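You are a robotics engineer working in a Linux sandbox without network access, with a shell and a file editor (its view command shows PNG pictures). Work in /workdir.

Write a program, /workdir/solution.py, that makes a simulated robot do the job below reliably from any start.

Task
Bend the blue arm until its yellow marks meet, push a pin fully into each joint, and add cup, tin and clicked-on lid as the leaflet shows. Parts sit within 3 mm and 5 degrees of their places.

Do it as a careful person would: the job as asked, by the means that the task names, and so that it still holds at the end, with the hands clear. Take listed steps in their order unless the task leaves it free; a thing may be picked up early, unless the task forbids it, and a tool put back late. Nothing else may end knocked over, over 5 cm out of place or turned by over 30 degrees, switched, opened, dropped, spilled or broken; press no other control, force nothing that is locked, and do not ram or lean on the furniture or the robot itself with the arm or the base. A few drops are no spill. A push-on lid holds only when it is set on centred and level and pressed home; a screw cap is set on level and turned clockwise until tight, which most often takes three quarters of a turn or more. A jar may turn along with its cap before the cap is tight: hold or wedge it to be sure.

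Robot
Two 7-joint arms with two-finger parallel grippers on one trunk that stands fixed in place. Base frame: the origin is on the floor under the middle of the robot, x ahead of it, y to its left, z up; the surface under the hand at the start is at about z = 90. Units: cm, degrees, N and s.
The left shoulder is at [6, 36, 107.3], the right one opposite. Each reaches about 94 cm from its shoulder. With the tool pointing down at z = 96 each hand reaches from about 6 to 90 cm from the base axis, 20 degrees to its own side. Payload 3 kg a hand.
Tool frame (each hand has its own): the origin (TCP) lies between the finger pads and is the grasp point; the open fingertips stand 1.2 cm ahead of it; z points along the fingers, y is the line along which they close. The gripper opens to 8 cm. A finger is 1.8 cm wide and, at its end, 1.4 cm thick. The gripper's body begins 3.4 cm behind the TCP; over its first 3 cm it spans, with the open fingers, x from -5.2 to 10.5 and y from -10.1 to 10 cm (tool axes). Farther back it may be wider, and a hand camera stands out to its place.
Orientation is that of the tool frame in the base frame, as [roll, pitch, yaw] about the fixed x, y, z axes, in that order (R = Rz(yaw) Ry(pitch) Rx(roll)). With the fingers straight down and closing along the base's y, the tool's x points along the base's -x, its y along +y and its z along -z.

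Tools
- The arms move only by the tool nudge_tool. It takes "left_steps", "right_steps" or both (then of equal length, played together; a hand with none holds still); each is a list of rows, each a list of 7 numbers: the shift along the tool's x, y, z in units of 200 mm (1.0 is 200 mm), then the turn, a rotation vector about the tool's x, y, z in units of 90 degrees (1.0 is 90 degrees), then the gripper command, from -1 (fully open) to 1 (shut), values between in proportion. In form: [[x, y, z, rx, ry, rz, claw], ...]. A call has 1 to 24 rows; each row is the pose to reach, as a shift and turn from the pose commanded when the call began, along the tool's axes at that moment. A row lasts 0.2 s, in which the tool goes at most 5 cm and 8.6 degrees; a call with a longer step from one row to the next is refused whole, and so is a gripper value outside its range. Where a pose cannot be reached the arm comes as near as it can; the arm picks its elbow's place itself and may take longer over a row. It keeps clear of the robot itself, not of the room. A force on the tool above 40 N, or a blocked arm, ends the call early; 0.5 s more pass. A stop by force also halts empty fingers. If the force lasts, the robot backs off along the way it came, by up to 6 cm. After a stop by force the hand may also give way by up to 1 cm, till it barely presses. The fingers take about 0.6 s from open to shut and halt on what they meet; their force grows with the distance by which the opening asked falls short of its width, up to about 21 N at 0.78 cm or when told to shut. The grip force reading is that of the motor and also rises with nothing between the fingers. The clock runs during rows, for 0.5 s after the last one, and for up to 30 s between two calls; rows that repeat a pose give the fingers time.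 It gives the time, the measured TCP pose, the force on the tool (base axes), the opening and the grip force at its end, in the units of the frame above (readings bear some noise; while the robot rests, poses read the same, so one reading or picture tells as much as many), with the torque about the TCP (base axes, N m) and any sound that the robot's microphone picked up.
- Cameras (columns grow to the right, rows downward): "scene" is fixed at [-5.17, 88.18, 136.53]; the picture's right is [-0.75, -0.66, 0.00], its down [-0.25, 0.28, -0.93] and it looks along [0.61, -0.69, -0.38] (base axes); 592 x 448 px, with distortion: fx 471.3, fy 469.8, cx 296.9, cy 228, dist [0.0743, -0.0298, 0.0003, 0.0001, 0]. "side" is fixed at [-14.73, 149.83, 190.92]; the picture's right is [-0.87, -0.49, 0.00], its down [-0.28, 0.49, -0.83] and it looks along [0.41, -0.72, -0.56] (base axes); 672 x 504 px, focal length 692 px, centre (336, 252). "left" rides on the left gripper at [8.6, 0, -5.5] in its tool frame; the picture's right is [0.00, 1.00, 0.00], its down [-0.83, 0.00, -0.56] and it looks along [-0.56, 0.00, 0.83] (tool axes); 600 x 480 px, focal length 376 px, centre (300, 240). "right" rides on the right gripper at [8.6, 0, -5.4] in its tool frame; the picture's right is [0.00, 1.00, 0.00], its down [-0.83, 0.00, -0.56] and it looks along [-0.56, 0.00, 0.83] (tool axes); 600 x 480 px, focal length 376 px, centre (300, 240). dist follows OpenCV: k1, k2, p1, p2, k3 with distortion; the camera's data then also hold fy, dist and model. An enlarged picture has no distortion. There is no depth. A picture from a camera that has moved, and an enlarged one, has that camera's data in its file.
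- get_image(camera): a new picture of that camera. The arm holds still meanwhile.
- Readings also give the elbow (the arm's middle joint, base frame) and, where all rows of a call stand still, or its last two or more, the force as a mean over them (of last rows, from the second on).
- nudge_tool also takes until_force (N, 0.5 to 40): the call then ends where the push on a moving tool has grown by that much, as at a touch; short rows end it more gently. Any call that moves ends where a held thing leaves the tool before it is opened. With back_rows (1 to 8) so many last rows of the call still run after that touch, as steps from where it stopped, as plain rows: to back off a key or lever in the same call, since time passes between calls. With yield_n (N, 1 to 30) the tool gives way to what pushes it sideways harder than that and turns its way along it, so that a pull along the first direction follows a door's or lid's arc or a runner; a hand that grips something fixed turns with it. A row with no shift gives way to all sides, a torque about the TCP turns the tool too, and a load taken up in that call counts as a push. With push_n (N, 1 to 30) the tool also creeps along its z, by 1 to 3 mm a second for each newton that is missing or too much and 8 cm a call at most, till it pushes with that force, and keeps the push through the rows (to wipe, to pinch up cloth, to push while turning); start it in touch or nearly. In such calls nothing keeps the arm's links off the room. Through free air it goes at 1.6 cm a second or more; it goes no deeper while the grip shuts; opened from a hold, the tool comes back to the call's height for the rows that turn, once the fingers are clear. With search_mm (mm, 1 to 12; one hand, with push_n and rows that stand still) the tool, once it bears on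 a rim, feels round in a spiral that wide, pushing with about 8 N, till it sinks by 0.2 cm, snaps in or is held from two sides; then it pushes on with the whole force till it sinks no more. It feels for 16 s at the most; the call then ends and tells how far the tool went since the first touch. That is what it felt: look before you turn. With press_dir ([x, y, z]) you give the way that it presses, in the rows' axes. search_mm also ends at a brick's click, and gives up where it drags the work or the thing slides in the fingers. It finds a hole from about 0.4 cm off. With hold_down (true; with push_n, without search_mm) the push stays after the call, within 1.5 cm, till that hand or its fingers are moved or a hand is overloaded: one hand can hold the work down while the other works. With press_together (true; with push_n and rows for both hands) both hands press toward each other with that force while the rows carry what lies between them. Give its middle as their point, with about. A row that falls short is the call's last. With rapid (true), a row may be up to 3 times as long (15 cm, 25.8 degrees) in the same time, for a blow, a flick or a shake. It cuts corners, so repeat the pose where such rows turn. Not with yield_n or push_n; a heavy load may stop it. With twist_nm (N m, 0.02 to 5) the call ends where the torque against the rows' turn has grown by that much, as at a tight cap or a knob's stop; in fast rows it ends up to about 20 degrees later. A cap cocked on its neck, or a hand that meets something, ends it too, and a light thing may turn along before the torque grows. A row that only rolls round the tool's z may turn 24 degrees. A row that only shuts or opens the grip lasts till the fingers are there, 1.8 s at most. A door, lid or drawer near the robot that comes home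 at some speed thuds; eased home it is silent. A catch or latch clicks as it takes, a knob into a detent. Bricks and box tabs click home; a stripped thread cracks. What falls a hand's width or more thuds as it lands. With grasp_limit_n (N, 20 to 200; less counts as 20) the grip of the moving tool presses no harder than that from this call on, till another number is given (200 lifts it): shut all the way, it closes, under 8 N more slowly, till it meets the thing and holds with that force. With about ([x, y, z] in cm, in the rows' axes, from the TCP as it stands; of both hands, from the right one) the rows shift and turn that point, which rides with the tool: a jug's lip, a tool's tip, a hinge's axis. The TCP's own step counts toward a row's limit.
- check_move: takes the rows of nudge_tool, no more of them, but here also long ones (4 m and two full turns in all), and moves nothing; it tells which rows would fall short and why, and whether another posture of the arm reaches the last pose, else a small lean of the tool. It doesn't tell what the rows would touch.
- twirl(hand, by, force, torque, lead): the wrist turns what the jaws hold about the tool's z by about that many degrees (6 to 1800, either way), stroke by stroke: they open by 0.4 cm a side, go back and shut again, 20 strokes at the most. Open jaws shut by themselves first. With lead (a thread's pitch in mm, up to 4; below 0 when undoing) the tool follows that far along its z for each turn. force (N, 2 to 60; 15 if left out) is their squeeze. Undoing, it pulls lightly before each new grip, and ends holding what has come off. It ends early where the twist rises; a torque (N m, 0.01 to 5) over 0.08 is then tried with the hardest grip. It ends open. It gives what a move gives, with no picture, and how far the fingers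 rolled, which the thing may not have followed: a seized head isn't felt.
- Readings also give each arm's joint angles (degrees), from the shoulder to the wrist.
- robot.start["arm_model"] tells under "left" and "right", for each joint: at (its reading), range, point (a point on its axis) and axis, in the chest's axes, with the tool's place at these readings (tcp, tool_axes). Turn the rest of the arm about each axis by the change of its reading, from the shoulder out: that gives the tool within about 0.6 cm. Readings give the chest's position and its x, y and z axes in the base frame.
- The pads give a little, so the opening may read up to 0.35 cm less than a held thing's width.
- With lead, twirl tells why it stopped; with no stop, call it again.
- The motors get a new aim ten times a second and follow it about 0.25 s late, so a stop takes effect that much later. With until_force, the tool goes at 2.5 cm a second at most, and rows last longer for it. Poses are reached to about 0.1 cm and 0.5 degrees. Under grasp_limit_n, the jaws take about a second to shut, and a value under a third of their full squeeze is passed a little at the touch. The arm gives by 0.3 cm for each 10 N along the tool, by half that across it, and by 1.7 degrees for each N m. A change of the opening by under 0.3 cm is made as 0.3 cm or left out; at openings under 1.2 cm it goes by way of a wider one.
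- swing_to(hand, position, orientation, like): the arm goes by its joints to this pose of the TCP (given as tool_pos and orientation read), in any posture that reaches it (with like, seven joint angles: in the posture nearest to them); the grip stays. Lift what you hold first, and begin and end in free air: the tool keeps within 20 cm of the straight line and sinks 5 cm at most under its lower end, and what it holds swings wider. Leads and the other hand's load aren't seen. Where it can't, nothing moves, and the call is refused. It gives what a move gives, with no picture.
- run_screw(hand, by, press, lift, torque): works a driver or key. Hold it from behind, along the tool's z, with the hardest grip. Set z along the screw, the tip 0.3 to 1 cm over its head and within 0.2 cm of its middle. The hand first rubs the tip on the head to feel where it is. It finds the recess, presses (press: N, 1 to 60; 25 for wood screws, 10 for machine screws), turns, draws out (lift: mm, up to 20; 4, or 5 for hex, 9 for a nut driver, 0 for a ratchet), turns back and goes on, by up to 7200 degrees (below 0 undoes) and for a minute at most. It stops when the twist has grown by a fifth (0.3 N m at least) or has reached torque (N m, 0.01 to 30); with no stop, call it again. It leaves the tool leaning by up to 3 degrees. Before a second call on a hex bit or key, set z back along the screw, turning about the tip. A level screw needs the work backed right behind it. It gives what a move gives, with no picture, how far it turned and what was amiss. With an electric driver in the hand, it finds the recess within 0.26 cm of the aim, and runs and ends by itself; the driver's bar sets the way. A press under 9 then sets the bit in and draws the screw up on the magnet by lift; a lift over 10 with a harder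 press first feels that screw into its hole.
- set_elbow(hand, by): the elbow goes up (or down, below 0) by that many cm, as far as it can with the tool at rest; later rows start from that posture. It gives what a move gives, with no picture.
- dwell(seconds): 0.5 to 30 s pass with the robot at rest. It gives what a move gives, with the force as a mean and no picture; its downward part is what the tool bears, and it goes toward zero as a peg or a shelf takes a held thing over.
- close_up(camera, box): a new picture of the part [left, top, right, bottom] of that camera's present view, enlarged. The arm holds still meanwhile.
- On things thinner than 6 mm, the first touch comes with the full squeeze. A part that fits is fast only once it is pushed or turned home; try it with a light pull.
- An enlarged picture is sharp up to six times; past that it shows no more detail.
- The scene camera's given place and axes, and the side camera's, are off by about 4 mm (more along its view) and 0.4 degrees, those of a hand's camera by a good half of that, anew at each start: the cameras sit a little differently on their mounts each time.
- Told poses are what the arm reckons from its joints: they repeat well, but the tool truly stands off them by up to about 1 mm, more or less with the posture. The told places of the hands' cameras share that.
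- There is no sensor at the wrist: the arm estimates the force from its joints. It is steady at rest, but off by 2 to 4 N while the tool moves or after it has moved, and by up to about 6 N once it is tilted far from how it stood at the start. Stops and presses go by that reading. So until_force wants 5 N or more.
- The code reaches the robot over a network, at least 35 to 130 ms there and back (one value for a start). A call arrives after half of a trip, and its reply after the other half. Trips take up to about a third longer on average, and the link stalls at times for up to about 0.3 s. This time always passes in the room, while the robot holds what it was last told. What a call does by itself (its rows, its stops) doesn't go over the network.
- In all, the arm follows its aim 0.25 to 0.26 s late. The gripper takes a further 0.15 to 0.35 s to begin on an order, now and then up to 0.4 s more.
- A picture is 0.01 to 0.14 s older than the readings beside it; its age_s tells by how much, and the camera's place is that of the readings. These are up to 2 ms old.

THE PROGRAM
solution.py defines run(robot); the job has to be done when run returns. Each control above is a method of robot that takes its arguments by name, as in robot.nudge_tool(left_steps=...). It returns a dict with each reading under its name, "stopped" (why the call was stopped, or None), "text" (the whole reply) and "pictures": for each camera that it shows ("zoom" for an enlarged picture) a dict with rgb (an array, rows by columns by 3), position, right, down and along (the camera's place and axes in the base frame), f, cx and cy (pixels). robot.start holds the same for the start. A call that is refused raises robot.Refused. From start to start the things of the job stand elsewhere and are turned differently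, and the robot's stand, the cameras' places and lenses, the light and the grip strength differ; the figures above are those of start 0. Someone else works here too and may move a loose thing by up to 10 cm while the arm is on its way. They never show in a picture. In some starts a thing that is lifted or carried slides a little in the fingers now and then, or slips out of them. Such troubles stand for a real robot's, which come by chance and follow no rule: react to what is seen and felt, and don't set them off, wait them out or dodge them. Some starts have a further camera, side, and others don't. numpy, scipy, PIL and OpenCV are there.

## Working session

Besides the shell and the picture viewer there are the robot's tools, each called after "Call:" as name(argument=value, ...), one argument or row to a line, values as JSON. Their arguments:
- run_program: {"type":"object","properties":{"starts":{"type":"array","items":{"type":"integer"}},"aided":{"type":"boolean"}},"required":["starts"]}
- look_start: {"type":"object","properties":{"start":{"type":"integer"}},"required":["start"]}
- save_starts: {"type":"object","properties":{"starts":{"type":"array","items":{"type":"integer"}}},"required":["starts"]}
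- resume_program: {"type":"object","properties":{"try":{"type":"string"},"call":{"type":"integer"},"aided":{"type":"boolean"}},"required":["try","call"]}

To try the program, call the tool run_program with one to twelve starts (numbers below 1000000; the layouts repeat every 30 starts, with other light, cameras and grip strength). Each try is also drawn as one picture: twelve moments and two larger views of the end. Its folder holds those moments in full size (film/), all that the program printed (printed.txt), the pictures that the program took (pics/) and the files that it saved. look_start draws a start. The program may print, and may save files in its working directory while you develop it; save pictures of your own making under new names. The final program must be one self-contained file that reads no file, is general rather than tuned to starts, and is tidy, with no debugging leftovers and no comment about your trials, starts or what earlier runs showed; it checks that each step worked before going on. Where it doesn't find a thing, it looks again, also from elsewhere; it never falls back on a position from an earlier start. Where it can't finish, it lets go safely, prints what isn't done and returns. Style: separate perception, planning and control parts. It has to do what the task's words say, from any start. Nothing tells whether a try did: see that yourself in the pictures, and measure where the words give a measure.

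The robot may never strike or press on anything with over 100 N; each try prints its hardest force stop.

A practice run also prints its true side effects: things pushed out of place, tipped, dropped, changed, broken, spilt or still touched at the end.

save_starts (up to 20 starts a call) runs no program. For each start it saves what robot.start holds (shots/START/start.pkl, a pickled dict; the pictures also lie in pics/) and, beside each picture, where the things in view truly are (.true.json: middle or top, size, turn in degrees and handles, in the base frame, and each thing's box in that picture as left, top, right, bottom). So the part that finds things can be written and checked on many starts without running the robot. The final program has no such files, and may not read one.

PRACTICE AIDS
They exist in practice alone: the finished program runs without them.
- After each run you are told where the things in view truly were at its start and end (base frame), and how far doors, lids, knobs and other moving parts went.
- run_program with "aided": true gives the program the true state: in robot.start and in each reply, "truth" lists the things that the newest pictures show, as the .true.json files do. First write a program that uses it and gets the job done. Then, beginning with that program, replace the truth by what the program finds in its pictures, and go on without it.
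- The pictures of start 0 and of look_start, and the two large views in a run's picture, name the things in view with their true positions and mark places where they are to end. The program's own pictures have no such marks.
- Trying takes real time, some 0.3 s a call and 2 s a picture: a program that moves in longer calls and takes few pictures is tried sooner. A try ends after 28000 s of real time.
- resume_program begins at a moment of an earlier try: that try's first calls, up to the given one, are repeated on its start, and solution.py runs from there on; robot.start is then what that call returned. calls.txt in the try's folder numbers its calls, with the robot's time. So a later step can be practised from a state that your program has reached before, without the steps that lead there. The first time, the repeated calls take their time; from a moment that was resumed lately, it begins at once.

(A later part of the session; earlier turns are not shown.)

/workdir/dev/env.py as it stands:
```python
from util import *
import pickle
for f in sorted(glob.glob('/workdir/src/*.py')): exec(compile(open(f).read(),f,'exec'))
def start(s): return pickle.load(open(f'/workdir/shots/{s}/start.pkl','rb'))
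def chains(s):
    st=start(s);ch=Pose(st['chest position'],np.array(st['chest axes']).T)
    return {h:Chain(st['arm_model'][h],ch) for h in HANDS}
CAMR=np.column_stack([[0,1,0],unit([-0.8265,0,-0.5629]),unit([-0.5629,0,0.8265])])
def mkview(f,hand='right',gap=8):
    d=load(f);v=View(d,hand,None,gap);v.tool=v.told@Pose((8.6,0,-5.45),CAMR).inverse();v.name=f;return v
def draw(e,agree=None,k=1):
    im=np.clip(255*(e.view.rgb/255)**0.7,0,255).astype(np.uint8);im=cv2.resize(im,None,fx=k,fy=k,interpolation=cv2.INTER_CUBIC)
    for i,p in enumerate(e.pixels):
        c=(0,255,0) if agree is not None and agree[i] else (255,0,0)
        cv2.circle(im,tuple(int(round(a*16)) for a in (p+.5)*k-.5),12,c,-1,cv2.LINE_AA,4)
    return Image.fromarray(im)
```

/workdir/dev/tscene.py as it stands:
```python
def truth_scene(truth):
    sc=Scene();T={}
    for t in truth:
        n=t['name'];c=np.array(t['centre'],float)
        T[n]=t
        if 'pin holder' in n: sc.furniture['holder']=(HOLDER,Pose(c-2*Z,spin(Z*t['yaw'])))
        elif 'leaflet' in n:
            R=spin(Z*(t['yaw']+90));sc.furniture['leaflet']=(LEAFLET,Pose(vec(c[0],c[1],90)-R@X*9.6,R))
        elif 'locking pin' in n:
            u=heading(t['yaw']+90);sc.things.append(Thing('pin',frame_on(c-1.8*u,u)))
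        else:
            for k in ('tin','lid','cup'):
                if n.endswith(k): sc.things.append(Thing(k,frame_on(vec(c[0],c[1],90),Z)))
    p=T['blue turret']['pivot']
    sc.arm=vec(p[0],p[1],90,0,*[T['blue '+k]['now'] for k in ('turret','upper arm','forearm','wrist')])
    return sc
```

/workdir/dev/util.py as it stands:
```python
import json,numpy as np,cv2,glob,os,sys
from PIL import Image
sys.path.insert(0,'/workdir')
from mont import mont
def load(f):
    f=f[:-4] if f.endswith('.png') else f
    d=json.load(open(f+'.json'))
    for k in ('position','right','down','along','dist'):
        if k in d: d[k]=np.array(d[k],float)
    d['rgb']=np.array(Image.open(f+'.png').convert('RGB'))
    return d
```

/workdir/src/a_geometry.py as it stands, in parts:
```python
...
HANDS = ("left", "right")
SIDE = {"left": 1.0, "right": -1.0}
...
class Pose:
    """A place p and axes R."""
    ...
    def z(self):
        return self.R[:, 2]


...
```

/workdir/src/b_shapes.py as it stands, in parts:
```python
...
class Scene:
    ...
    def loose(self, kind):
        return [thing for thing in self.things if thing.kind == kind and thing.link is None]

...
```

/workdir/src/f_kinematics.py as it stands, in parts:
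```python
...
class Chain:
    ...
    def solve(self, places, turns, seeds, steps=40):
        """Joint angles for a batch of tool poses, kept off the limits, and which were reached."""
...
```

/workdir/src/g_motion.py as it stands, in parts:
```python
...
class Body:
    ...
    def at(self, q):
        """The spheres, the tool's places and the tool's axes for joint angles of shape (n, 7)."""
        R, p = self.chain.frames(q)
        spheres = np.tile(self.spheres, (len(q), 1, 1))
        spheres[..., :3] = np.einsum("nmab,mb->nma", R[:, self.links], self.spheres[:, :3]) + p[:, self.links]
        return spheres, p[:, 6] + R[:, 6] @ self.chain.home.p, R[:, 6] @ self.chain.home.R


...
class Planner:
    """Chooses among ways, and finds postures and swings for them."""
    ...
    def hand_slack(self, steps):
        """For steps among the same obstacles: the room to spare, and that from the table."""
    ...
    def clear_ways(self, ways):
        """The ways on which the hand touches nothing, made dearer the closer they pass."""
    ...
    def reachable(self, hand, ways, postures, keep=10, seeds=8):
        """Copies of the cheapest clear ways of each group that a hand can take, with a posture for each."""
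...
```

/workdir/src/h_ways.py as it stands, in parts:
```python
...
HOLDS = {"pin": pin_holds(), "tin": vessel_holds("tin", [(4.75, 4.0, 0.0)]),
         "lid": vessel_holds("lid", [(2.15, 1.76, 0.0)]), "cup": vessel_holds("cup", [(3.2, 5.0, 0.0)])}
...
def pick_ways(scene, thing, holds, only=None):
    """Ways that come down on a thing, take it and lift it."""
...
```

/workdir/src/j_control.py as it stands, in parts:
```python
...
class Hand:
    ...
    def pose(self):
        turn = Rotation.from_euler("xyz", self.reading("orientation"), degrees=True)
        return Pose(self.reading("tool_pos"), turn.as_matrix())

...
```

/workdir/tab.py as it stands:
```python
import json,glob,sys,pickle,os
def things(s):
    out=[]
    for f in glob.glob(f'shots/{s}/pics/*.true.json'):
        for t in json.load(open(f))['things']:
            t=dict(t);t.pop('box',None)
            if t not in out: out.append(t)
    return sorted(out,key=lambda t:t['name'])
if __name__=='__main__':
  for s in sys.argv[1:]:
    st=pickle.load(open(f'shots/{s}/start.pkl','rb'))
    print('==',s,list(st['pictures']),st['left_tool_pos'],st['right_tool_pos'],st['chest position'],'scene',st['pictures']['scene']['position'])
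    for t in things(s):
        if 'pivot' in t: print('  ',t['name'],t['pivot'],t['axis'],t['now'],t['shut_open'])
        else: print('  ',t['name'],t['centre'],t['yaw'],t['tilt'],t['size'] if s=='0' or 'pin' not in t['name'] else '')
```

Call:
run_program(
  starts=[0,1,2,3,4,5,6,7,8,9,10,11],
  aided=true,
)

```text
start 0: the program crashed; ended at 7 s after 5 calls; force stops 0; side effects: none; picture: runs/010_start0/film.png
truly, at the start (base frame, cm): red locking pin middle [48.0, 55.5, 90.8], turned 44.0 degrees; red locking pin middle [64.1, 44.1, 90.8], turned 178.0 degrees; red locking pin middle [59.4, 33.7, 90.8], turned 0.0 degrees; red locking pin middle [50.5, -4.6, 90.8], turned -49.0 degrees; small shaker tin middle [46.9, -13.7, 93.5], turned -75.0 degrees; small orange cup middle [44.6, -31.4, 92.6], turned 42.0 degrees; small shaker lid middle [55.5, -18.7, 91.7], turned 108.0 degrees; blue wrist middle [70.9, -5.6, 105.1], turned to 45.0 degrees (shut -45.0, open 75.0); blue forearm middle [69.1, 2.4, 108.7], turned to -60.0 degrees (shut -90.0, open 15.0); pin holder middle [55.0, 41.0, 92.0], turned -90.0 degrees; blue upper arm middle [60.6, 12.4, 105.8], turned to 30.0 degrees (shut -30.0, open 45.0); blue turret middle [59.0, 18.8, 96.9], turned to 30.0 degrees (shut -45.0, open 60.0); leaflet middle [79.7, 41.4, 103.3], turned -98.0 degrees
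truly, at the end (base frame, cm): red locking pin middle [48.0, 55.5, 90.8], turned 44.0 degrees; red locking pin middle [64.1, 44.1, 90.8], turned 178.0 degrees; red locking pin middle [59.4, 33.7, 90.8], turned 0.0 degrees; red locking pin middle [50.5, -4.6, 90.8], turned -49.0 degrees; small shaker tin middle [46.9, -13.7, 93.5], turned -75.0 degrees; small orange cup middle [44.6, -31.4, 92.6], turned 42.0 degrees; small shaker lid middle [55.5, -18.7, 91.7], turned 108.0 degrees; pin holder middle [55.0, 41.0, 92.0], turned -90.0 degrees; blue upper arm middle [60.6, 12.4, 105.8], turned to 30.0 degrees (shut -30.0, open 45.0); leaflet middle [79.7, 41.4, 103.3], turned -98.0 degrees; blue turret middle [59.0, 18.8, 96.9], turned to 30.0 degrees (shut -45.0, open 60.0)
truly, parts that move: blue wrist turns from -45 (shut) to 75 (open) degrees: 45 at the start, 45 to 45 on the way, 45 at the end; blue forearm turns from -90 (shut) to 15 (open) degrees: -60 at the start, -60 to -60 on the way, -60 at the end; blue upper arm turns from -30 (shut) to 45 (open) degrees: 30 at the start, 30 to 30 on the way, 30 at the end; blue turret turns from -45 (shut) to 60 (open) degrees: 30 at the start, 30 to 30 on the way, 30 at the end
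right [ 39.1 -41.3 130.7] [  3.1 -27.   -9.1 108.3  -1.7 112.5  -6.8] 7.2
Traceback (most recent call last):
  File "solution.py", line 1322, in run
    travel('left',looking(vec(*e),t,Y));H['left'].picture()
    ~~~~~~^^^^^^^^^^^^^^^^^^^^^^^^^^^^^
  File "solution.py", line 1317, in travel
    w=pl.reachable(h,[Way([Step(P,8,unknown)],0)],post(),seeds=12)[0]
      ~~~~~~~~~~~~~~~~~~~~~~~~~~~~~~~~~~~~~~~~~~~~~~~~~~~~~~~~~~~~^^^
IndexError: list index out of range

start 1: the program crashed; ended at 6 s after 5 calls; force stops 0; side effects: none; picture: runs/010_start1/film.png
truly, at the start (base frame, cm): red locking pin middle [49.3, 34.1, 90.8], turned -120.0 degrees; red locking pin middle [66.8, 23.2, 90.8], turned 108.0 degrees; red locking pin middle [45.9, 44.4, 90.8], turned 107.0 degrees; red locking pin middle [57.0, 49.9, 90.8], turned -131.0 degrees; small shaker tin middle [50.2, -27.0, 93.5], turned 150.0 degrees; small orange cup middle [58.2, -44.5, 92.6], turned -43.0 degrees; small shaker lid middle [62.9, -25.0, 91.7], turned 82.0 degrees; blue forearm middle [74.1, -7.6, 108.7], turned to -60.0 degrees (shut -90.0, open 15.0); blue wrist middle [75.9, -15.6, 105.1], turned to 45.0 degrees (shut -45.0, open 75.0); blue upper arm middle [65.6, 2.4, 105.8], turned to 30.0 degrees (shut -30.0, open 45.0); pin holder middle [60.0, 31.0, 92.0], turned -90.0 degrees; blue turret middle [64.0, 8.8, 96.9], turned to 30.0 degrees (shut -45.0, open 60.0); leaflet middle [87.7, 25.7, 103.3], turned -83.0 degrees
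truly, at the end (base frame, cm): red locking pin middle [49.3, 34.1, 90.8], turned -120.0 degrees; red locking pin middle [66.8, 23.2, 90.8], turned 108.0 degrees; red locking pin middle [45.9, 44.4, 90.8], turned 107.0 degrees; red locking pin middle [57.0, 49.9, 90.8], turned -131.0 degrees; small shaker tin middle [50.2, -27.0, 93.5], turned 150.0 degrees; small orange cup middle [58.2, -44.5, 92.6], turned -43.0 degrees; small shaker lid middle [62.9, -25.0, 91.7], turned 82.0 degrees; blue upper arm middle [65.6, 2.4, 105.8], turned to 30.0 degrees (shut -30.0, open 45.0); pin holder middle [60.0, 31.0, 92.0], turned -90.0 degrees; blue turret middle [64.0, 8.8, 96.9], turned to 30.0 degrees (shut -45.0, open 60.0)
truly, parts that move: blue forearm turns from -90 (shut) to 15 (open) degrees: -60 at the start, -60 to -60 on the way, -60 at the end; blue wrist turns from -45 (shut) to 75 (open) degrees: 45 at the start, 45 to 45 on the way, 45 at the end; blue upper arm turns from -30 (shut) to 45 (open) degrees: 30 at the start, 30 to 30 on the way, 30 at the end; blue turret turns from -45 (shut) to 60 (open) degrees: 30 at the start, 30 to 30 on the way, 30 at the end
right [ 39.1 -41.3 130.7] [  4.5 -27.3  -9.9 108.5  -2.2 112.4  -6.4] 5.6
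Traceback (most recent call last):
  File "solution.py", line 1322, in run
    travel('left',looking(vec(*e),t,Y));H['left'].picture()
    ~~~~~~^^^^^^^^^^^^^^^^^^^^^^^^^^^^^
  File "solution.py", line 1317, in travel
    w=pl.reachable(h,[Way([Step(P,8,unknown)],0)],post(),seeds=12)[0]
      ~~~~~~~~~~~~~~~~~~~~~~~~~~~~~~~~~~~~~~~~~~~~~~~~~~~~~~~~~~~~^^^
IndexError: list index out of range

start 2: the program crashed; ended at 6 s after 5 calls; force stops 0; side effects: none; picture: runs/010_start2/film.png
truly, at the start (base frame, cm): red locking pin middle [41.7, 10.8, 90.8], turned -165.0 degrees; red locking pin middle [47.3, 9.1, 90.8], turned 32.0 degrees; red locking pin middle [53.8, 41.0, 90.8], turned -165.0 degrees; red locking pin middle [47.2, 24.2, 90.8], turned 177.0 degrees; small shaker tin middle [48.8, -21.2, 93.5], turned -57.0 degrees; small orange cup middle [48.2, -40.0, 92.6], turned 114.0 degrees; small shaker lid middle [57.6, -23.0, 91.7], turned 14.0 degrees; blue forearm middle [74.1, -7.6, 108.7], turned to -60.0 degrees (shut -90.0, open 15.0); blue wrist middle [75.9, -15.6, 105.1], turned to 45.0 degrees (shut -45.0, open 75.0); pin holder middle [60.0, 31.0, 92.0], turned -90.0 degrees; blue upper arm middle [65.6, 2.4, 105.8], turned to 30.0 degrees (shut -30.0, open 45.0); blue turret middle [64.0, 8.8, 96.9], turned to 30.0 degrees (shut -45.0, open 60.0); leaflet middle [93.6, 32.3, 103.3], turned -85.0 degrees
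truly, at the end (base frame, cm): red locking pin middle [41.7, 10.8, 90.8], turned -165.0 degrees; red locking pin middle [47.3, 9.1, 90.8], turned 32.0 degrees; red locking pin middle [53.8, 41.0, 90.8], turned -165.0 degrees; red locking pin middle [47.2, 24.2, 90.8], turned 177.0 degrees; small shaker tin middle [48.8, -21.2, 93.5], turned -57.0 degrees; small orange cup middle [48.2, -40.0, 92.6], turned 114.0 degrees; small shaker lid middle [57.6, -23.0, 91.7], turned 14.0 degrees; blue upper arm middle [65.6, 2.4, 105.8], turned to 30.0 degrees (shut -30.0, open 45.0); blue turret middle [64.0, 8.8, 96.9], turned to 30.0 degrees (shut -45.0, open 60.0); pin holder middle [60.0, 31.0, 92.0], turned -90.0 degrees; blue forearm middle [74.1, -7.6, 108.7], turned to -60.0 degrees (shut -90.0, open 15.0)
truly, parts that move: blue forearm turns from -90 (shut) to 15 (open) degrees: -60 at the start, -60 to -60 on the way, -60 at the end; blue wrist turns from -45 (shut) to 75 (open) degrees: 45 at the start, 45 to 45 on the way, 45 at the end; blue upper arm turns from -30 (shut) to 45 (open) degrees: 30 at the start, 30 to 30 on the way, 30 at the end; blue turret turns from -45 (shut) to 60 (open) degrees: 30 at the start, 30 to 30 on the way, 30 at the end
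right [ 39.1 -41.3 130.7] [  1.7 -26.8  -8.1 108.2  -1.4 112.7  -7.7] 6.0
Traceback (most recent call last):
  File "solution.py", line 1322, in run
    travel('left',looking(vec(*e),t,Y));H['left'].picture()
    ~~~~~~^^^^^^^^^^^^^^^^^^^^^^^^^^^^^
  File "solution.py", line 1317, in travel
    w=pl.reachable(h,[Way([Step(P,8,unknown)],0)],post(),seeds=12)[0]
      ~~~~~~~~~~~~~~~~~~~~~~~~~~~~~~~~~~~~~~~~~~~~~~~~~~~~~~~~~~~~^^^
IndexError: list index out of range

start 3: the program crashed; ended at 7 s after 5 calls; force stops 0; side effects: none; picture: runs/010_start3/film.png
truly, at the start (base frame, cm): red locking pin middle [73.7, 28.6, 90.8], turned -174.0 degrees; red locking pin middle [48.6, 18.3, 90.8], turned 79.0 degrees; red locking pin middle [44.2, 9.8, 90.8], turned 156.0 degrees; red locking pin middle [46.1, -17.1, 90.8], turned -25.0 degrees; small shaker tin middle [69.4, -26.6, 93.5], turned 73.0 degrees; small orange cup middle [56.7, -36.3, 92.6], turned 1.0 degrees; small shaker lid middle [48.2, -37.7, 91.7], turned 13.0 degrees; blue wrist middle [75.9, -20.6, 105.1], turned to 45.0 degrees (shut -45.0, open 75.0); blue forearm middle [74.1, -12.6, 108.7], turned to -60.0 degrees (shut -90.0, open 15.0); blue upper arm middle [65.6, -2.6, 105.8], turned to 30.0 degrees (shut -30.0, open 45.0); blue turret middle [64.0, 3.8, 96.9], turned to 30.0 degrees (shut -45.0, open 60.0); pin holder middle [60.0, 26.0, 92.0], turned -90.0 degrees; leaflet middle [91.4, 30.7, 103.3], turned -88.0 degrees
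truly, at the end (base frame, cm): red locking pin middle [73.7, 28.6, 90.8], turned -174.0 degrees; red locking pin middle [48.6, 18.3, 90.8], turned 79.0 degrees; red locking pin middle [44.2, 9.8, 90.8], turned 156.0 degrees; red locking pin middle [46.1, -17.1, 90.8], turned -25.0 degrees; small shaker tin middle [69.4, -26.6, 93.5], turned 73.0 degrees; small orange cup middle [56.7, -36.3, 92.6], turned 1.0 degrees; small shaker lid middle [48.2, -37.7, 91.7], turned 13.0 degrees; blue upper arm middle [65.6, -2.6, 105.8], turned to 30.0 degrees (shut -30.0, open 45.0); blue turret middle [64.0, 3.8, 96.9], turned to 30.0 degrees (shut -45.0, open 60.0); pin holder middle [60.0, 26.0, 92.0], turned -90.0 degrees; blue forearm middle [74.1, -12.6, 108.7], turned to -60.0 degrees (shut -90.0, open 15.0)
truly, parts that move: blue wrist turns from -45 (shut) to 75 (open) degrees: 45 at the start, 45 to 45 on the way, 45 at the end; blue forearm turns from -90 (shut) to 15 (open) degrees: -60 at the start, -60 to -60 on the way, -60 at the end; blue upper arm turns from -30 (shut) to 45 (open) degrees: 30 at the start, 30 to 30 on the way, 30 at the end; blue turret turns from -45 (shut) to 60 (open) degrees: 30 at the start, 30 to 30 on the way, 30 at the end
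right [ 39.1 -41.3 130.7] [ -1.6 -26.9  -5.9 108.5  -0.6 112.3  -8.6] 6.9
Traceback (most recent call last):
  File "solution.py", line 1322, in run
    travel('left',looking(vec(*e),t,Y));H['left'].picture()
    ~~~~~~^^^^^^^^^^^^^^^^^^^^^^^^^^^^^
  File "solution.py", line 1317, in travel
    w=pl.reachable(h,[Way([Step(P,8,unknown)],0)],post(),seeds=12)[0]
      ~~~~~~~~~~~~~~~~~~~~~~~~~~~~~~~~~~~~~~~~~~~~~~~~~~~~~~~~~~~~^^^
IndexError: list index out of range

start 4: the program crashed; ended at 6 s after 5 calls; force stops 0; side effects: none; picture: runs/010_start4/film.png
truly, at the start (base frame, cm): red locking pin middle [53.0, 46.7, 90.8], turned -70.0 degrees; red locking pin middle [71.1, 37.4, 90.8], turned -102.0 degrees; red locking pin middle [40.1, 28.4, 90.8], turned 35.0 degrees; red locking pin middle [74.1, 42.9, 90.8], turned 89.0 degrees; small shaker tin middle [71.7, -8.7, 93.5], turned -16.0 degrees; small orange cup middle [55.1, -15.0, 92.6], turned 131.0 degrees; small shaker lid middle [69.9, -26.5, 91.7], turned 125.0 degrees; blue upper arm middle [65.6, 17.4, 105.8], turned to 30.0 degrees (shut -30.0, open 45.0); blue wrist middle [75.9, -0.6, 105.1], turned to 45.0 degrees (shut -45.0, open 75.0); blue forearm middle [74.1, 7.4, 108.7], turned to -60.0 degrees (shut -90.0, open 15.0); blue turret middle [64.0, 23.8, 96.9], turned to 30.0 degrees (shut -45.0, open 60.0); pin holder middle [60.0, 46.0, 92.0], turned -90.0 degrees
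truly, at the end (base frame, cm): red locking pin middle [53.0, 46.7, 90.8], turned -70.0 degrees; red locking pin middle [71.1, 37.4, 90.8], turned -102.0 degrees; red locking pin middle [40.1, 28.4, 90.8], turned 35.0 degrees; red locking pin middle [74.1, 42.9, 90.8], turned 89.0 degrees; small shaker tin middle [71.7, -8.7, 93.5], turned -16.0 degrees; small orange cup middle [55.1, -15.0, 92.6], turned 131.0 degrees; small shaker lid middle [69.9, -26.5, 91.7], turned 125.0 degrees; blue upper arm middle [65.6, 17.4, 105.8], turned to 30.0 degrees (shut -30.0, open 45.0); blue turret middle [64.0, 23.8, 96.9], turned to 30.0 degrees (shut -45.0, open 60.0); blue forearm middle [74.1, 7.4, 108.7], turned to -60.0 degrees (shut -90.0, open 15.0); pin holder middle [60.0, 46.0, 92.0], turned -90.0 degrees; blue wrist middle [75.9, -0.6, 105.1], turned to 45.0 degrees (shut -45.0, open 75.0)
truly, parts that move: blue upper arm turns from -30 (shut) to 45 (open) degrees: 30 at the start, 30 to 30 on the way, 30 at the end; blue wrist turns from -45 (shut) to 75 (open) degrees: 45 at the start, 45 to 45 on the way, 45 at the end; blue forearm turns from -90 (shut) to 15 (open) degrees: -60 at the start, -60 to -60 on the way, -60 at the end; blue turret turns from -45 (shut) to 60 (open) degrees: 30 at the start, 30 to 30 on the way, 30 at the end
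right [ 39.1 -41.3 130.7] [  3.  -27.2  -9.1 108.5  -1.6 112.4  -6.9] 5.6
Traceback (most recent call last):
  File "solution.py", line 1322, in run
    travel('left',looking(vec(*e),t,Y));H['left'].picture()
    ~~~~~~^^^^^^^^^^^^^^^^^^^^^^^^^^^^^
  File "solution.py", line 1317, in travel
    w=pl.reachable(h,[Way([Step(P,8,unknown)],0)],post(),seeds=12)[0]
      ~~~~~~~~~~~~~~~~~~~~~~~~~~~~~~~~~~~~~~~~~~~~~~~~~~~~~~~~~~~~^^^
IndexError: list index out of range

start 5: the program crashed; ended at 5 s after 5 calls; force stops 0; side effects: none; picture: runs/010_start5/film.png
truly, at the start (base frame, cm): red locking pin middle [71.1, 10.8, 90.8], turned 107.0 degrees; red locking pin middle [52.4, 7.6, 91.1], turned 163.0 degrees; red locking pin middle [42.3, -4.2, 90.8], turned 35.0 degrees; red locking pin middle [70.2, 20.0, 90.8], turned 55.0 degrees; small shaker tin middle [65.9, -29.9, 93.5], turned 95.0 degrees; small orange cup middle [56.6, -40.3, 92.6], turned -55.0 degrees; small shaker lid middle [65.9, -38.6, 91.7], turned 166.0 degrees; blue upper arm middle [60.6, -7.6, 105.8], turned to 30.0 degrees (shut -30.0, open 45.0); blue wrist middle [70.9, -25.6, 105.1], turned to 45.0 degrees (shut -45.0, open 75.0); blue turret middle [59.0, -1.2, 96.9], turned to 30.0 degrees (shut -45.0, open 60.0); blue forearm middle [69.1, -17.6, 108.7], turned to -60.0 degrees (shut -90.0, open 15.0); pin holder middle [55.0, 21.0, 92.0], turned -90.0 degrees; leaflet middle [88.0, 14.3, 103.3], turned -84.0 degrees
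truly, at the end (base frame, cm): red locking pin middle [71.1, 10.8, 90.8], turned 107.0 degrees; red locking pin middle [52.4, 7.6, 91.1], turned 163.0 degrees; red locking pin middle [42.3, -4.2, 90.8], turned 35.0 degrees; red locking pin middle [70.2, 20.0, 90.8], turned 55.0 degrees; small shaker tin middle [65.9, -29.9, 93.5], turned 95.0 degrees; small orange cup middle [56.6, -40.3, 92.6], turned -55.0 degrees; small shaker lid middle [65.9, -38.6, 91.7], turned 166.0 degrees; blue upper arm middle [60.6, -7.6, 105.8], turned to 30.0 degrees (shut -30.0, open 45.0); blue turret middle [59.0, -1.2, 96.9], turned to 30.0 degrees (shut -45.0, open 60.0); blue forearm middle [69.1, -17.6, 108.7], turned to -60.0 degrees (shut -90.0, open 15.0); pin holder middle [55.0, 21.0, 92.0], turned -90.0 degrees; blue wrist middle [70.9, -25.6, 105.1], turned to 45.0 degrees (shut -45.0, open 75.0)
truly, parts that move: blue upper arm turns from -30 (shut) to 45 (open) degrees: 30 at the start, 30 to 30 on the way, 30 at the end; blue wrist turns from -45 (shut) to 75 (open) degrees: 45 at the start, 45 to 45 on the way, 45 at the end; blue turret turns from -45 (shut) to 60 (open) degrees: 30 at the start, 30 to 30 on the way, 30 at the end; blue forearm turns from -90 (shut) to 15 (open) degrees: -60 at the start, -60 to -60 on the way, -60 at the end
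right [ 39.1 -41.3 130.7] [ -5.5 -26.8  -3.2 108.5   0.4 112.3 -10. ] 4.7
Traceback (most recent call last):
  File "solution.py", line 1322, in run
    travel('left',looking(vec(*e),t,Y));H['left'].picture()
    ~~~~~~^^^^^^^^^^^^^^^^^^^^^^^^^^^^^
  File "solution.py", line 1317, in travel
    w=pl.reachable(h,[Way([Step(P,8,unknown)],0)],post(),seeds=12)[0]
      ~~~~~~~~~~~~~~~~~~~~~~~~~~~~~~~~~~~~~~~~~~~~~~~~~~~~~~~~~~~~^^^
IndexError: list index out of range

start 6: the program crashed; ended at 5 s after 5 calls; force stops 0; side effects: none; picture: runs/010_start6/film.png
truly, at the start (base frame, cm): red locking pin middle [44.0, 1.0, 90.8], turned -57.0 degrees; red locking pin middle [37.7, 16.7, 90.8], turned 137.0 degrees; red locking pin middle [73.6, -0.4, 90.8], turned 167.0 degrees; red locking pin middle [46.2, -10.3, 90.8], turned 42.0 degrees; small shaker tin middle [67.6, -49.0, 93.5], turned 66.0 degrees; small orange cup middle [50.4, -33.0, 92.6], turned -144.0 degrees; small shaker lid middle [71.6, -36.9, 91.7], turned -157.0 degrees; blue upper arm middle [65.6, -7.6, 105.8], turned to 30.0 degrees (shut -30.0, open 45.0); blue turret middle [64.0, -1.2, 96.9], turned to 30.0 degrees (shut -45.0, open 60.0); pin holder middle [60.0, 21.0, 92.0], turned -90.0 degrees; blue forearm middle [74.1, -17.6, 108.7], turned to -60.0 degrees (shut -90.0, open 15.0); blue wrist middle [75.9, -25.6, 105.1], turned to 45.0 degrees (shut -45.0, open 75.0); leaflet middle [90.1, 20.7, 103.3], turned -82.0 degrees
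truly, at the end (base frame, cm): red locking pin middle [44.0, 1.0, 90.8], turned -57.0 degrees; red locking pin middle [37.7, 16.7, 90.8], turned 137.0 degrees; red locking pin middle [73.6, -0.4, 90.8], turned 167.0 degrees; red locking pin middle [46.2, -10.3, 90.8], turned 42.0 degrees; small shaker tin middle [67.6, -49.0, 93.5], turned 66.0 degrees; small orange cup middle [50.4, -33.0, 92.6], turned -144.0 degrees; small shaker lid middle [71.6, -36.9, 91.7], turned -157.0 degrees; blue upper arm middle [65.6, -7.6, 105.8], turned to 30.0 degrees (shut -30.0, open 45.0); blue turret middle [64.0, -1.2, 96.9], turned to 30.0 degrees (shut -45.0, open 60.0); blue forearm middle [74.1, -17.6, 108.7], turned to -60.0 degrees (shut -90.0, open 15.0); pin holder middle [60.0, 21.0, 92.0], turned -90.0 degrees
truly, parts that move: blue upper arm turns from -30 (shut) to 45 (open) degrees: 30 at the start, 30 to 30 on the way, 30 at the end; blue turret turns from -45 (shut) to 60 (open) degrees: 30 at the start, 30 to 30 on the way, 30 at the end; blue forearm turns from -90 (shut) to 15 (open) degrees: -60 at the start, -60 to -60 on the way, -60 at the end; blue wrist turns from -45 (shut) to 75 (open) degrees: 45 at the start, 45 to 45 on the way, 45 at the end
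right [ 39.1 -41.3 130.7] [  2.9 -27.3  -9.  108.5  -1.6 112.4  -7.3] 4.9
Traceback (most recent call last):
  File "solution.py", line 1322, in run
    travel('left',looking(vec(*e),t,Y));H['left'].picture()
    ~~~~~~^^^^^^^^^^^^^^^^^^^^^^^^^^^^^
  File "solution.py", line 1317, in travel
    w=pl.reachable(h,[Way([Step(P,8,unknown)],0)],post(),seeds=12)[0]
      ~~~~~~~~~~~~~~~~~~~~~~~~~~~~~~~~~~~~~~~~~~~~~~~~~~~~~~~~~~~~^^^
IndexError: list index out of range

start 7: the program crashed; ended at 7 s after 5 calls; force stops 0; side effects: none; picture: runs/010_start7/film.png
truly, at the start (base frame, cm): red locking pin middle [46.7, 6.1, 90.8], turned -21.0 degrees; red locking pin middle [61.9, 16.4, 90.8], turned 80.0 degrees; red locking pin middle [60.4, 40.9, 90.8], turned 69.0 degrees; red locking pin middle [41.7, 31.5, 90.8], turned -53.0 degrees; small shaker tin middle [60.2, -25.8, 93.5], turned -130.0 degrees; small orange cup middle [66.8, -41.0, 92.6], turned -48.0 degrees; small shaker lid middle [70.8, -31.9, 91.7], turned -55.0 degrees; blue upper arm middle [65.6, -2.6, 105.8], turned to 30.0 degrees (shut -30.0, open 45.0); blue forearm middle [74.1, -12.6, 108.7], turned to -60.0 degrees (shut -90.0, open 15.0); blue turret middle [64.0, 3.8, 96.9], turned to 30.0 degrees (shut -45.0, open 60.0); blue wrist middle [75.9, -20.6, 105.1], turned to 45.0 degrees (shut -45.0, open 75.0); pin holder middle [62.0, 26.0, 92.0], turned -81.0 degrees; leaflet middle [83.1, 28.0, 103.3], turned -81.0 degrees
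truly, at the end (base frame, cm): red locking pin middle [46.7, 6.1, 90.8], turned -21.0 degrees; red locking pin middle [61.9, 16.4, 90.8], turned 80.0 degrees; red locking pin middle [60.4, 40.9, 90.8], turned 69.0 degrees; red locking pin middle [41.7, 31.5, 90.8], turned -53.0 degrees; small shaker tin middle [60.2, -25.8, 93.5], turned -130.0 degrees; small orange cup middle [66.8, -41.0, 92.6], turned -48.0 degrees; small shaker lid middle [70.8, -31.9, 91.7], turned -55.0 degrees; blue upper arm middle [65.6, -2.6, 105.8], turned to 30.0 degrees (shut -30.0, open 45.0); blue turret middle [64.0, 3.8, 96.9], turned to 30.0 degrees (shut -45.0, open 60.0); blue forearm middle [74.1, -12.6, 108.7], turned to -60.0 degrees (shut -90.0, open 15.0); pin holder middle [62.0, 26.0, 92.0], turned -81.0 degrees; leaflet middle [83.1, 28.0, 103.3], turned -81.0 degrees
truly, parts that move: blue upper arm turns from -30 (shut) to 45 (open) degrees: 30 at the start, 30 to 30 on the way, 30 at the end; blue forearm turns from -90 (shut) to 15 (open) degrees: -60 at the start, -60 to -60 on the way, -60 at the end; blue turret turns from -45 (shut) to 60 (open) degrees: 30 at the start, 30 to 30 on the way, 30 at the end; blue wrist turns from -45 (shut) to 75 (open) degrees: 45 at the start, 45 to 45 on the way, 45 at the end
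right [ 39.1 -41.3 130.7] [  1.3 -27.2  -7.8 108.6  -1.3 112.2  -7.8] 6.6
Traceback (most recent call last):
  File "solution.py", line 1322, in run
    travel('left',looking(vec(*e),t,Y));H['left'].picture()
    ~~~~~~^^^^^^^^^^^^^^^^^^^^^^^^^^^^^
  File "solution.py", line 1317, in travel
    w=pl.reachable(h,[Way([Step(P,8,unknown)],0)],post(),seeds=12)[0]
      ~~~~~~~~~~~~~~~~~~~~~~~~~~~~~~~~~~~~~~~~~~~~~~~~~~~~~~~~~~~~^^^
IndexError: list index out of range

start 8: the program crashed; ended at 7 s after 5 calls; force stops 0; side effects: none; picture: runs/010_start8/film.png
truly, at the start (base frame, cm): red locking pin middle [57.4, 56.0, 90.8], turned 39.0 degrees; red locking pin middle [65.0, 35.5, 90.8], turned 18.0 degrees; red locking pin middle [37.1, 18.2, 90.8], turned 9.0 degrees; red locking pin middle [41.6, 8.1, 90.8], turned 134.0 degrees; small shaker tin middle [67.7, -25.5, 93.5], turned -3.0 degrees; small orange cup middle [59.5, -19.4, 92.6], turned 24.0 degrees; small shaker lid middle [51.4, -27.7, 91.7], turned 131.0 degrees; blue forearm middle [69.1, -2.6, 108.7], turned to -60.0 degrees (shut -90.0, open 15.0); blue wrist middle [70.9, -10.6, 105.1], turned to 45.0 degrees (shut -45.0, open 75.0); blue upper arm middle [60.6, 7.4, 105.8], turned to 30.0 degrees (shut -30.0, open 45.0); blue turret middle [59.0, 13.8, 96.9], turned to 30.0 degrees (shut -45.0, open 60.0); pin holder middle [55.0, 36.0, 92.0], turned -90.0 degrees; leaflet middle [80.6, 42.7, 103.3], turned -90.0 degrees
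truly, at the end (base frame, cm): red locking pin middle [57.4, 56.0, 90.8], turned 39.0 degrees; red locking pin middle [65.0, 35.5, 90.8], turned 18.0 degrees; red locking pin middle [37.1, 18.2, 90.8], turned 9.0 degrees; red locking pin middle [41.6, 8.1, 90.8], turned 134.0 degrees; small shaker tin middle [67.7, -25.5, 93.5], turned -3.0 degrees; small orange cup middle [59.5, -19.4, 92.6], turned 24.0 degrees; small shaker lid middle [51.4, -27.7, 91.7], turned 131.0 degrees; blue upper arm middle [60.6, 7.4, 105.8], turned to 30.0 degrees (shut -30.0, open 45.0); blue turret middle [59.0, 13.8, 96.9], turned to 30.0 degrees (shut -45.0, open 60.0); pin holder middle [55.0, 36.0, 92.0], turned -90.0 degrees; blue forearm middle [69.1, -2.6, 108.7], turned to -60.0 degrees (shut -90.0, open 15.0)
truly, parts that move: blue forearm turns from -90 (shut) to 15 (open) degrees: -60 at the start, -60 to -60 on the way, -60 at the end; blue wrist turns from -45 (shut) to 75 (open) degrees: 45 at the start, 45 to 45 on the way, 45 at the end; blue upper arm turns from -30 (shut) to 45 (open) degrees: 30 at the start, 30 to 30 on the way, 30 at the end; blue turret turns from -45 (shut) to 60 (open) degrees: 30 at the start, 30 to 30 on the way, 30 at the end
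right [ 39.1 -41.3 130.7] [  6.  -27.4 -11.1 108.5  -2.4 112.4  -5.9] 7.0
Traceback (most recent call last):
  File "solution.py", line 1322, in run
    travel('left',looking(vec(*e),t,Y));H['left'].picture()
    ~~~~~~^^^^^^^^^^^^^^^^^^^^^^^^^^^^^
  File "solution.py", line 1317, in travel
    w=pl.reachable(h,[Way([Step(P,8,unknown)],0)],post(),seeds=12)[0]
      ~~~~~~~~~~~~~~~~~~~~~~~~~~~~~~~~~~~~~~~~~~~~~~~~~~~~~~~~~~~~^^^
IndexError: list index out of range

start 9: the program crashed; ended at 6 s after 5 calls; force stops 0; side effects: none; picture: runs/010_start9/film.png
truly, at the start (base frame, cm): red locking pin middle [61.9, 36.4, 90.8], turned 135.0 degrees; red locking pin middle [44.7, 48.5, 90.8], turned -35.0 degrees; red locking pin middle [39.0, 18.8, 90.8], turned -130.0 degrees; red locking pin middle [44.3, 39.4, 90.8], turned -139.0 degrees; small shaker tin middle [66.3, -14.1, 93.5], turned -150.0 degrees; small orange cup middle [47.0, -9.0, 92.6], turned -42.0 degrees; small shaker lid middle [46.2, -24.3, 91.7], turned -90.0 degrees; blue upper arm middle [60.6, 12.4, 105.8], turned to 30.0 degrees (shut -30.0, open 45.0); blue wrist middle [70.9, -5.6, 105.1], turned to 45.0 degrees (shut -45.0, open 75.0); blue turret middle [59.0, 18.8, 96.9], turned to 30.0 degrees (shut -45.0, open 60.0); blue forearm middle [69.1, 2.4, 108.7], turned to -60.0 degrees (shut -90.0, open 15.0); pin holder middle [55.0, 41.0, 92.0], turned -90.0 degrees; leaflet middle [79.4, 45.4, 103.3], turned -89.0 degrees
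truly, at the end (base frame, cm): red locking pin middle [61.9, 36.4, 90.8], turned 135.0 degrees; red locking pin middle [44.7, 48.5, 90.8], turned -35.0 degrees; red locking pin middle [39.0, 18.8, 90.8], turned -130.0 degrees; red locking pin middle [44.3, 39.4, 90.8], turned -139.0 degrees; small shaker tin middle [66.3, -14.1, 93.5], turned -150.0 degrees; small orange cup middle [47.0, -9.0, 92.6], turned -42.0 degrees; small shaker lid middle [46.2, -24.3, 91.7], turned -90.0 degrees; blue upper arm middle [60.6, 12.4, 105.8], turned to 30.0 degrees (shut -30.0, open 45.0); blue turret middle [59.0, 18.8, 96.9], turned to 30.0 degrees (shut -45.0, open 60.0); blue forearm middle [69.1, 2.4, 108.7], turned to -60.0 degrees (shut -90.0, open 15.0); pin holder middle [55.0, 41.0, 92.0], turned -90.0 degrees; leaflet middle [79.4, 45.4, 103.3], turned -89.0 degrees; blue wrist middle [70.9, -5.6, 105.1], turned to 45.0 degrees (shut -45.0, open 75.0)
truly, parts that move: blue upper arm turns from -30 (shut) to 45 (open) degrees: 30 at the start, 30 to 30 on the way, 30 at the end; blue wrist turns from -45 (shut) to 75 (open) degrees: 45 at the start, 45 to 45 on the way, 45 at the end; blue turret turns from -45 (shut) to 60 (open) degrees: 30 at the start, 30 to 30 on the way, 30 at the end; blue forearm turns from -90 (shut) to 15 (open) degrees: -60 at the start, -60 to -60 on the way, -60 at the end
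right [ 39.1 -41.3 130.7] [ -0.3 -27.   -6.8 108.4  -0.9 112.4  -8.3] 5.9
Traceback (most recent call last):
  File "solution.py", line 1322, in run
    travel('left',looking(vec(*e),t,Y));H['left'].picture()
    ~~~~~~^^^^^^^^^^^^^^^^^^^^^^^^^^^^^
  File "solution.py", line 1317, in travel
    w=pl.reachable(h,[Way([Step(P,8,unknown)],0)],post(),seeds=12)[0]
      ~~~~~~~~~~~~~~~~~~~~~~~~~~~~~~~~~~~~~~~~~~~~~~~~~~~~~~~~~~~~^^^
IndexError: list index out of range

start 10: the program crashed; ended at 6 s after 5 calls; force stops 0; side effects: none; picture: runs/010_start10/film.png
truly, at the start (base frame, cm): red locking pin middle [48.9, 18.9, 90.8], turned 46.0 degrees; red locking pin middle [62.3, 15.9, 90.8], turned 77.0 degrees; red locking pin middle [61.6, 35.8, 90.8], turned 92.0 degrees; red locking pin middle [40.8, 10.1, 90.8], turned -11.0 degrees; small shaker tin middle [63.7, -33.7, 93.5], turned -109.0 degrees; small orange cup middle [55.5, -57.6, 92.6], turned -172.0 degrees; small shaker lid middle [33.7, -34.0, 91.7], turned 23.0 degrees; leaflet middle [84.6, 19.9, 103.3], turned -76.0 degrees; blue forearm middle [69.1, -17.6, 108.7], turned to -60.0 degrees (shut -90.0, open 15.0); blue upper arm middle [60.6, -7.6, 105.8], turned to 30.0 degrees (shut -30.0, open 45.0); blue wrist middle [70.9, -25.6, 105.1], turned to 45.0 degrees (shut -45.0, open 75.0); blue turret middle [59.0, -1.2, 96.9], turned to 30.0 degrees (shut -45.0, open 60.0); pin holder middle [55.0, 21.0, 92.0], turned -90.0 degrees
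truly, at the end (base frame, cm): red locking pin middle [48.9, 18.9, 90.8], turned 46.0 degrees; red locking pin middle [62.3, 15.9, 90.8], turned 77.0 degrees; red locking pin middle [61.6, 35.8, 90.8], turned 92.0 degrees; red locking pin middle [40.8, 10.1, 90.8], turned -11.0 degrees; small shaker tin middle [63.7, -33.7, 93.5], turned -109.0 degrees; small orange cup middle [55.5, -57.6, 92.6], turned -172.0 degrees; small shaker lid middle [33.7, -34.0, 91.7], turned 23.0 degrees; blue upper arm middle [60.6, -7.6, 105.8], turned to 30.0 degrees (shut -30.0, open 45.0); leaflet middle [84.6, 19.9, 103.3], turned -76.0 degrees; blue turret middle [59.0, -1.2, 96.9], turned to 30.0 degrees (shut -45.0, open 60.0); blue forearm middle [69.1, -17.6, 108.7], turned to -60.0 degrees (shut -90.0, open 15.0); pin holder middle [55.0, 21.0, 92.0], turned -90.0 degrees; blue wrist middle [70.9, -25.6, 105.1], turned to 45.0 degrees (shut -45.0, open 75.0)
truly, parts that move: blue forearm turns from -90 (shut) to 15 (open) degrees: -60 at the start, -60 to -60 on the way, -60 at the end; blue upper arm turns from -30 (shut) to 45 (open) degrees: 30 at the start, 30 to 30 on the way, 30 at the end; blue wrist turns from -45 (shut) to 75 (open) degrees: 45 at the start, 45 to 45 on the way, 45 at the end; blue turret turns from -45 (shut) to 60 (open) degrees: 30 at the start, 30 to 30 on the way, 30 at the end
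right [ 39.1 -41.3 130.7] [  0.9 -27.   -7.6 108.4  -1.2 112.3  -7.9] 5.5
Traceback (most recent call last):
  File "solution.py", line 1322, in run
    travel('left',looking(vec(*e),t,Y));H['left'].picture()
    ~~~~~~^^^^^^^^^^^^^^^^^^^^^^^^^^^^^
  File "solution.py", line 1317, in travel
    w=pl.reachable(h,[Way([Step(P,8,unknown)],0)],post(),seeds=12)[0]
      ~~~~~~~~~~~~~~~~~~~~~~~~~~~~~~~~~~~~~~~~~~~~~~~~~~~~~~~~~~~~^^^
IndexError: list index out of range

start 11: the program crashed; ended at 5 s after 5 calls; force stops 0; side effects: none; picture: runs/010_start11/film.png
truly, at the start (base frame, cm): red locking pin middle [35.2, 19.7, 90.8], turned 131.0 degrees; red locking pin middle [46.2, 26.1, 90.8], turned -39.0 degrees; red locking pin middle [61.2, 33.0, 90.8], turned -153.0 degrees; red locking pin middle [53.7, 40.5, 90.8], turned 44.0 degrees; small shaker tin middle [62.4, -40.0, 93.5], turned -97.0 degrees; small orange cup middle [56.0, -25.0, 92.6], turned -54.0 degrees; small shaker lid middle [38.3, -37.5, 91.7], turned 68.0 degrees; blue upper arm middle [60.6, -2.6, 105.8], turned to 30.0 degrees (shut -30.0, open 45.0); blue wrist middle [70.9, -20.6, 105.1], turned to 45.0 degrees (shut -45.0, open 75.0); blue forearm middle [69.1, -12.6, 108.7], turned to -60.0 degrees (shut -90.0, open 15.0); blue turret middle [59.0, 3.8, 96.9], turned to 30.0 degrees (shut -45.0, open 60.0); pin holder middle [55.0, 26.0, 92.0], turned -90.0 degrees; leaflet middle [87.3, 20.1, 103.3], turned -86.0 degrees
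truly, at the end (base frame, cm): red locking pin middle [35.2, 19.7, 90.8], turned 131.0 degrees; red locking pin middle [46.2, 26.1, 90.8], turned -39.0 degrees; red locking pin middle [61.2, 33.0, 90.8], turned -153.0 degrees; red locking pin middle [53.7, 40.5, 90.8], turned 44.0 degrees; small shaker tin middle [62.4, -40.0, 93.5], turned -97.0 degrees; small orange cup middle [56.0, -25.0, 92.6], turned -54.0 degrees; small shaker lid middle [38.3, -37.5, 91.7], turned 68.0 degrees; blue upper arm middle [60.6, -2.6, 105.8], turned to 30.0 degrees (shut -30.0, open 45.0); blue turret middle [59.0, 3.8, 96.9], turned to 30.0 degrees (shut -45.0, open 60.0); pin holder middle [55.0, 26.0, 92.0], turned -90.0 degrees; blue forearm middle [69.1, -12.6, 108.7], turned to -60.0 degrees (shut -90.0, open 15.0); leaflet middle [87.3, 20.1, 103.3], turned -86.0 degrees
truly, parts that move: blue upper arm turns from -30 (shut) to 45 (open) degrees: 30 at the start, 30 to 30 on the way, 30 at the end; blue wrist turns from -45 (shut) to 75 (open) degrees: 45 at the start, 45 to 45 on the way, 45 at the end; blue forearm turns from -90 (shut) to 15 (open) degrees: -60 at the start, -60 to -60 on the way, -60 at the end; blue turret turns from -45 (shut) to 60 (open) degrees: 30 at the start, 30 to 30 on the way, 30 at the end
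right [ 39.1 -41.3 130.7] [  1.  -27.1  -7.7 108.5  -1.2 112.4  -7.9] 5.0
Traceback (most recent call last):
  File "solution.py", line 1322, in run
    travel('left',looking(vec(*e),t,Y));H['left'].picture()
    ~~~~~~^^^^^^^^^^^^^^^^^^^^^^^^^^^^^
  File "solution.py", line 1317, in travel
    w=pl.reachable(h,[Way([Step(P,8,unknown)],0)],post(),seeds=12)[0]
      ~~~~~~~~~~~~~~~~~~~~~~~~~~~~~~~~~~~~~~~~~~~~~~~~~~~~~~~~~~~~^^^
IndexError: list index out of range
```

```bash
cd /workdir; cat > dev/t3.py <<'E'
from env import *
os.chdir('/workdir')
from tab import things
exec(open('/workdir/dev/tscene.py').read())
def setup(s):
    st=start(s);pl=Planner(st);sc=truth_scene(things(s));park={}
    for h in HANDS:
        c=pl.chains[h];P=Pose((34,52*SIDE[h],128),np.diag([-1.,1,-1]));park[h]=c.solve(P.p[None],P.R[None],c.at[None],40)[0][0]
    return pl,sc,park
if __name__=='__main__':
  for s,near,bent in ((6,(73.6,-.4),0),(6,(73.6,-.4),1),(0,(59.4,33.7),1)):
    pl,sc,park=setup(s)
    if bent: sc.arm[4:]=0
    th=min(sc.loose('pin'),key=lambda t:np.linalg.norm(t.pose.p[:2]-near))
    ws=pick_ways(sc,th,HOLDS['pin'])
    sl=[[float(min(pl.hand_slack([s]))[0].round(1)) for s in w.steps] for w in ws]
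    print('==',s,bent)
    for i in np.argsort([-min(a) for a in sl])[:6]: w=ws[i];print(w.hold.seat.z.round(2),w.hold.width,w.choice,w.steps[2].pose.z.round(2),sl[i])
    cw=pl.clear_ways(ws);print(len(cw),[(h,len(pl.reachable(h,cw,park,24))) for h in HANDS])
E
cd dev; python3 t3.py
```

```text
== 6 0
[-0.97 -0.    0.26] 1.6 (0, 1) [-0.06 -0.25 -0.97] [0.2, -0.3, -0.5, -0.3, 0.2]
[-0.97 -0.    0.26] 1.6 (0, 0) [-0.06 -0.25 -0.97] [-0.5, -0.3, -0.5, -0.3, -0.5]
[0.97 0.   0.26] 1.6 (0, 1) [-0.06 -0.25 -0.97] [-0.6, -0.3, -0.5, -0.3, -0.6]
[0.87 0.   0.5 ] 1.6 (0, 1) [-0.11 -0.49 -0.87] [0.7, 0.0, -1.0, 0.1, 0.7]
[-0.87 -0.    0.5 ] 1.6 (0, 1) [-0.11 -0.49 -0.87] [0.7, 0.0, -1.0, 0.1, 0.7]
[-0.87 -0.    0.5 ] 1.6 (0, 0) [-0.11 -0.49 -0.87] [0.2, 0.0, -1.0, 0.1, 0.2]
0 [('left', 0), ('right', 0)]
== 6 1
[-0.97 -0.    0.26] 1.6 (0, 0) [-0.06 -0.25 -0.97] [0.2, 0.1, -0.5, 0.2, 0.2]
[-0.97 -0.    0.26] 1.6 (0, 1) [-0.06 -0.25 -0.97] [0.7, 0.1, -0.5, 0.2, 0.7]
[0.97 0.   0.26] 1.6 (0, 1) [-0.06 -0.25 -0.97] [0.7, 0.1, -0.5, 0.2, 0.7]
[0.97 0.   0.26] 1.6 (0, 0) [-0.06 -0.25 -0.97] [0.2, 0.1, -0.5, 0.2, 0.2]
[0. 1. 0.] 5.4 (15, 1) [-0.25  0.06 -0.97] [-0.2, 0.4, -0.7, 0.4, -0.2]
[0. 1. 0.] 5.4 (345, 1) [-0.25  0.06 -0.97] [0.0, 0.1, -1.0, 0.1, 0.0]
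0 [('left', 0), ('right', 0)]
== 0 1
[-0. -1. -0.] 5.4 (330, 2) [ 0. -0. -1.] [0.1, 0.6, -0.3, 0.6, 0.1]
[-0. -1. -0.] 5.4 (330, 1) [ 0. -0. -1.] [1.0, 0.6, -0.3, 0.6, 1.0]
[-0. -1. -0.] 5.4 (330, 0) [ 0. -0. -1.] [1.0, 0.6, -0.3, 0.6, 1.0]
[0. 1. 0.] 5.4 (30, 0) [ 0. -0. -1.] [1.0, 0.9, -0.3, 0.9, 1.0]
[-0. -1. -0.] 5.4 (345, 0) [-0.  0. -1.] [1.0, 0.9, -0.3, 0.9, 1.0]
[0. 1. 0.] 5.4 (30, 2) [ 0. -0. -1.] [0.1, 0.9, -0.3, 0.9, 0.1]
0 [('left', 0), ('right', 0)]
```

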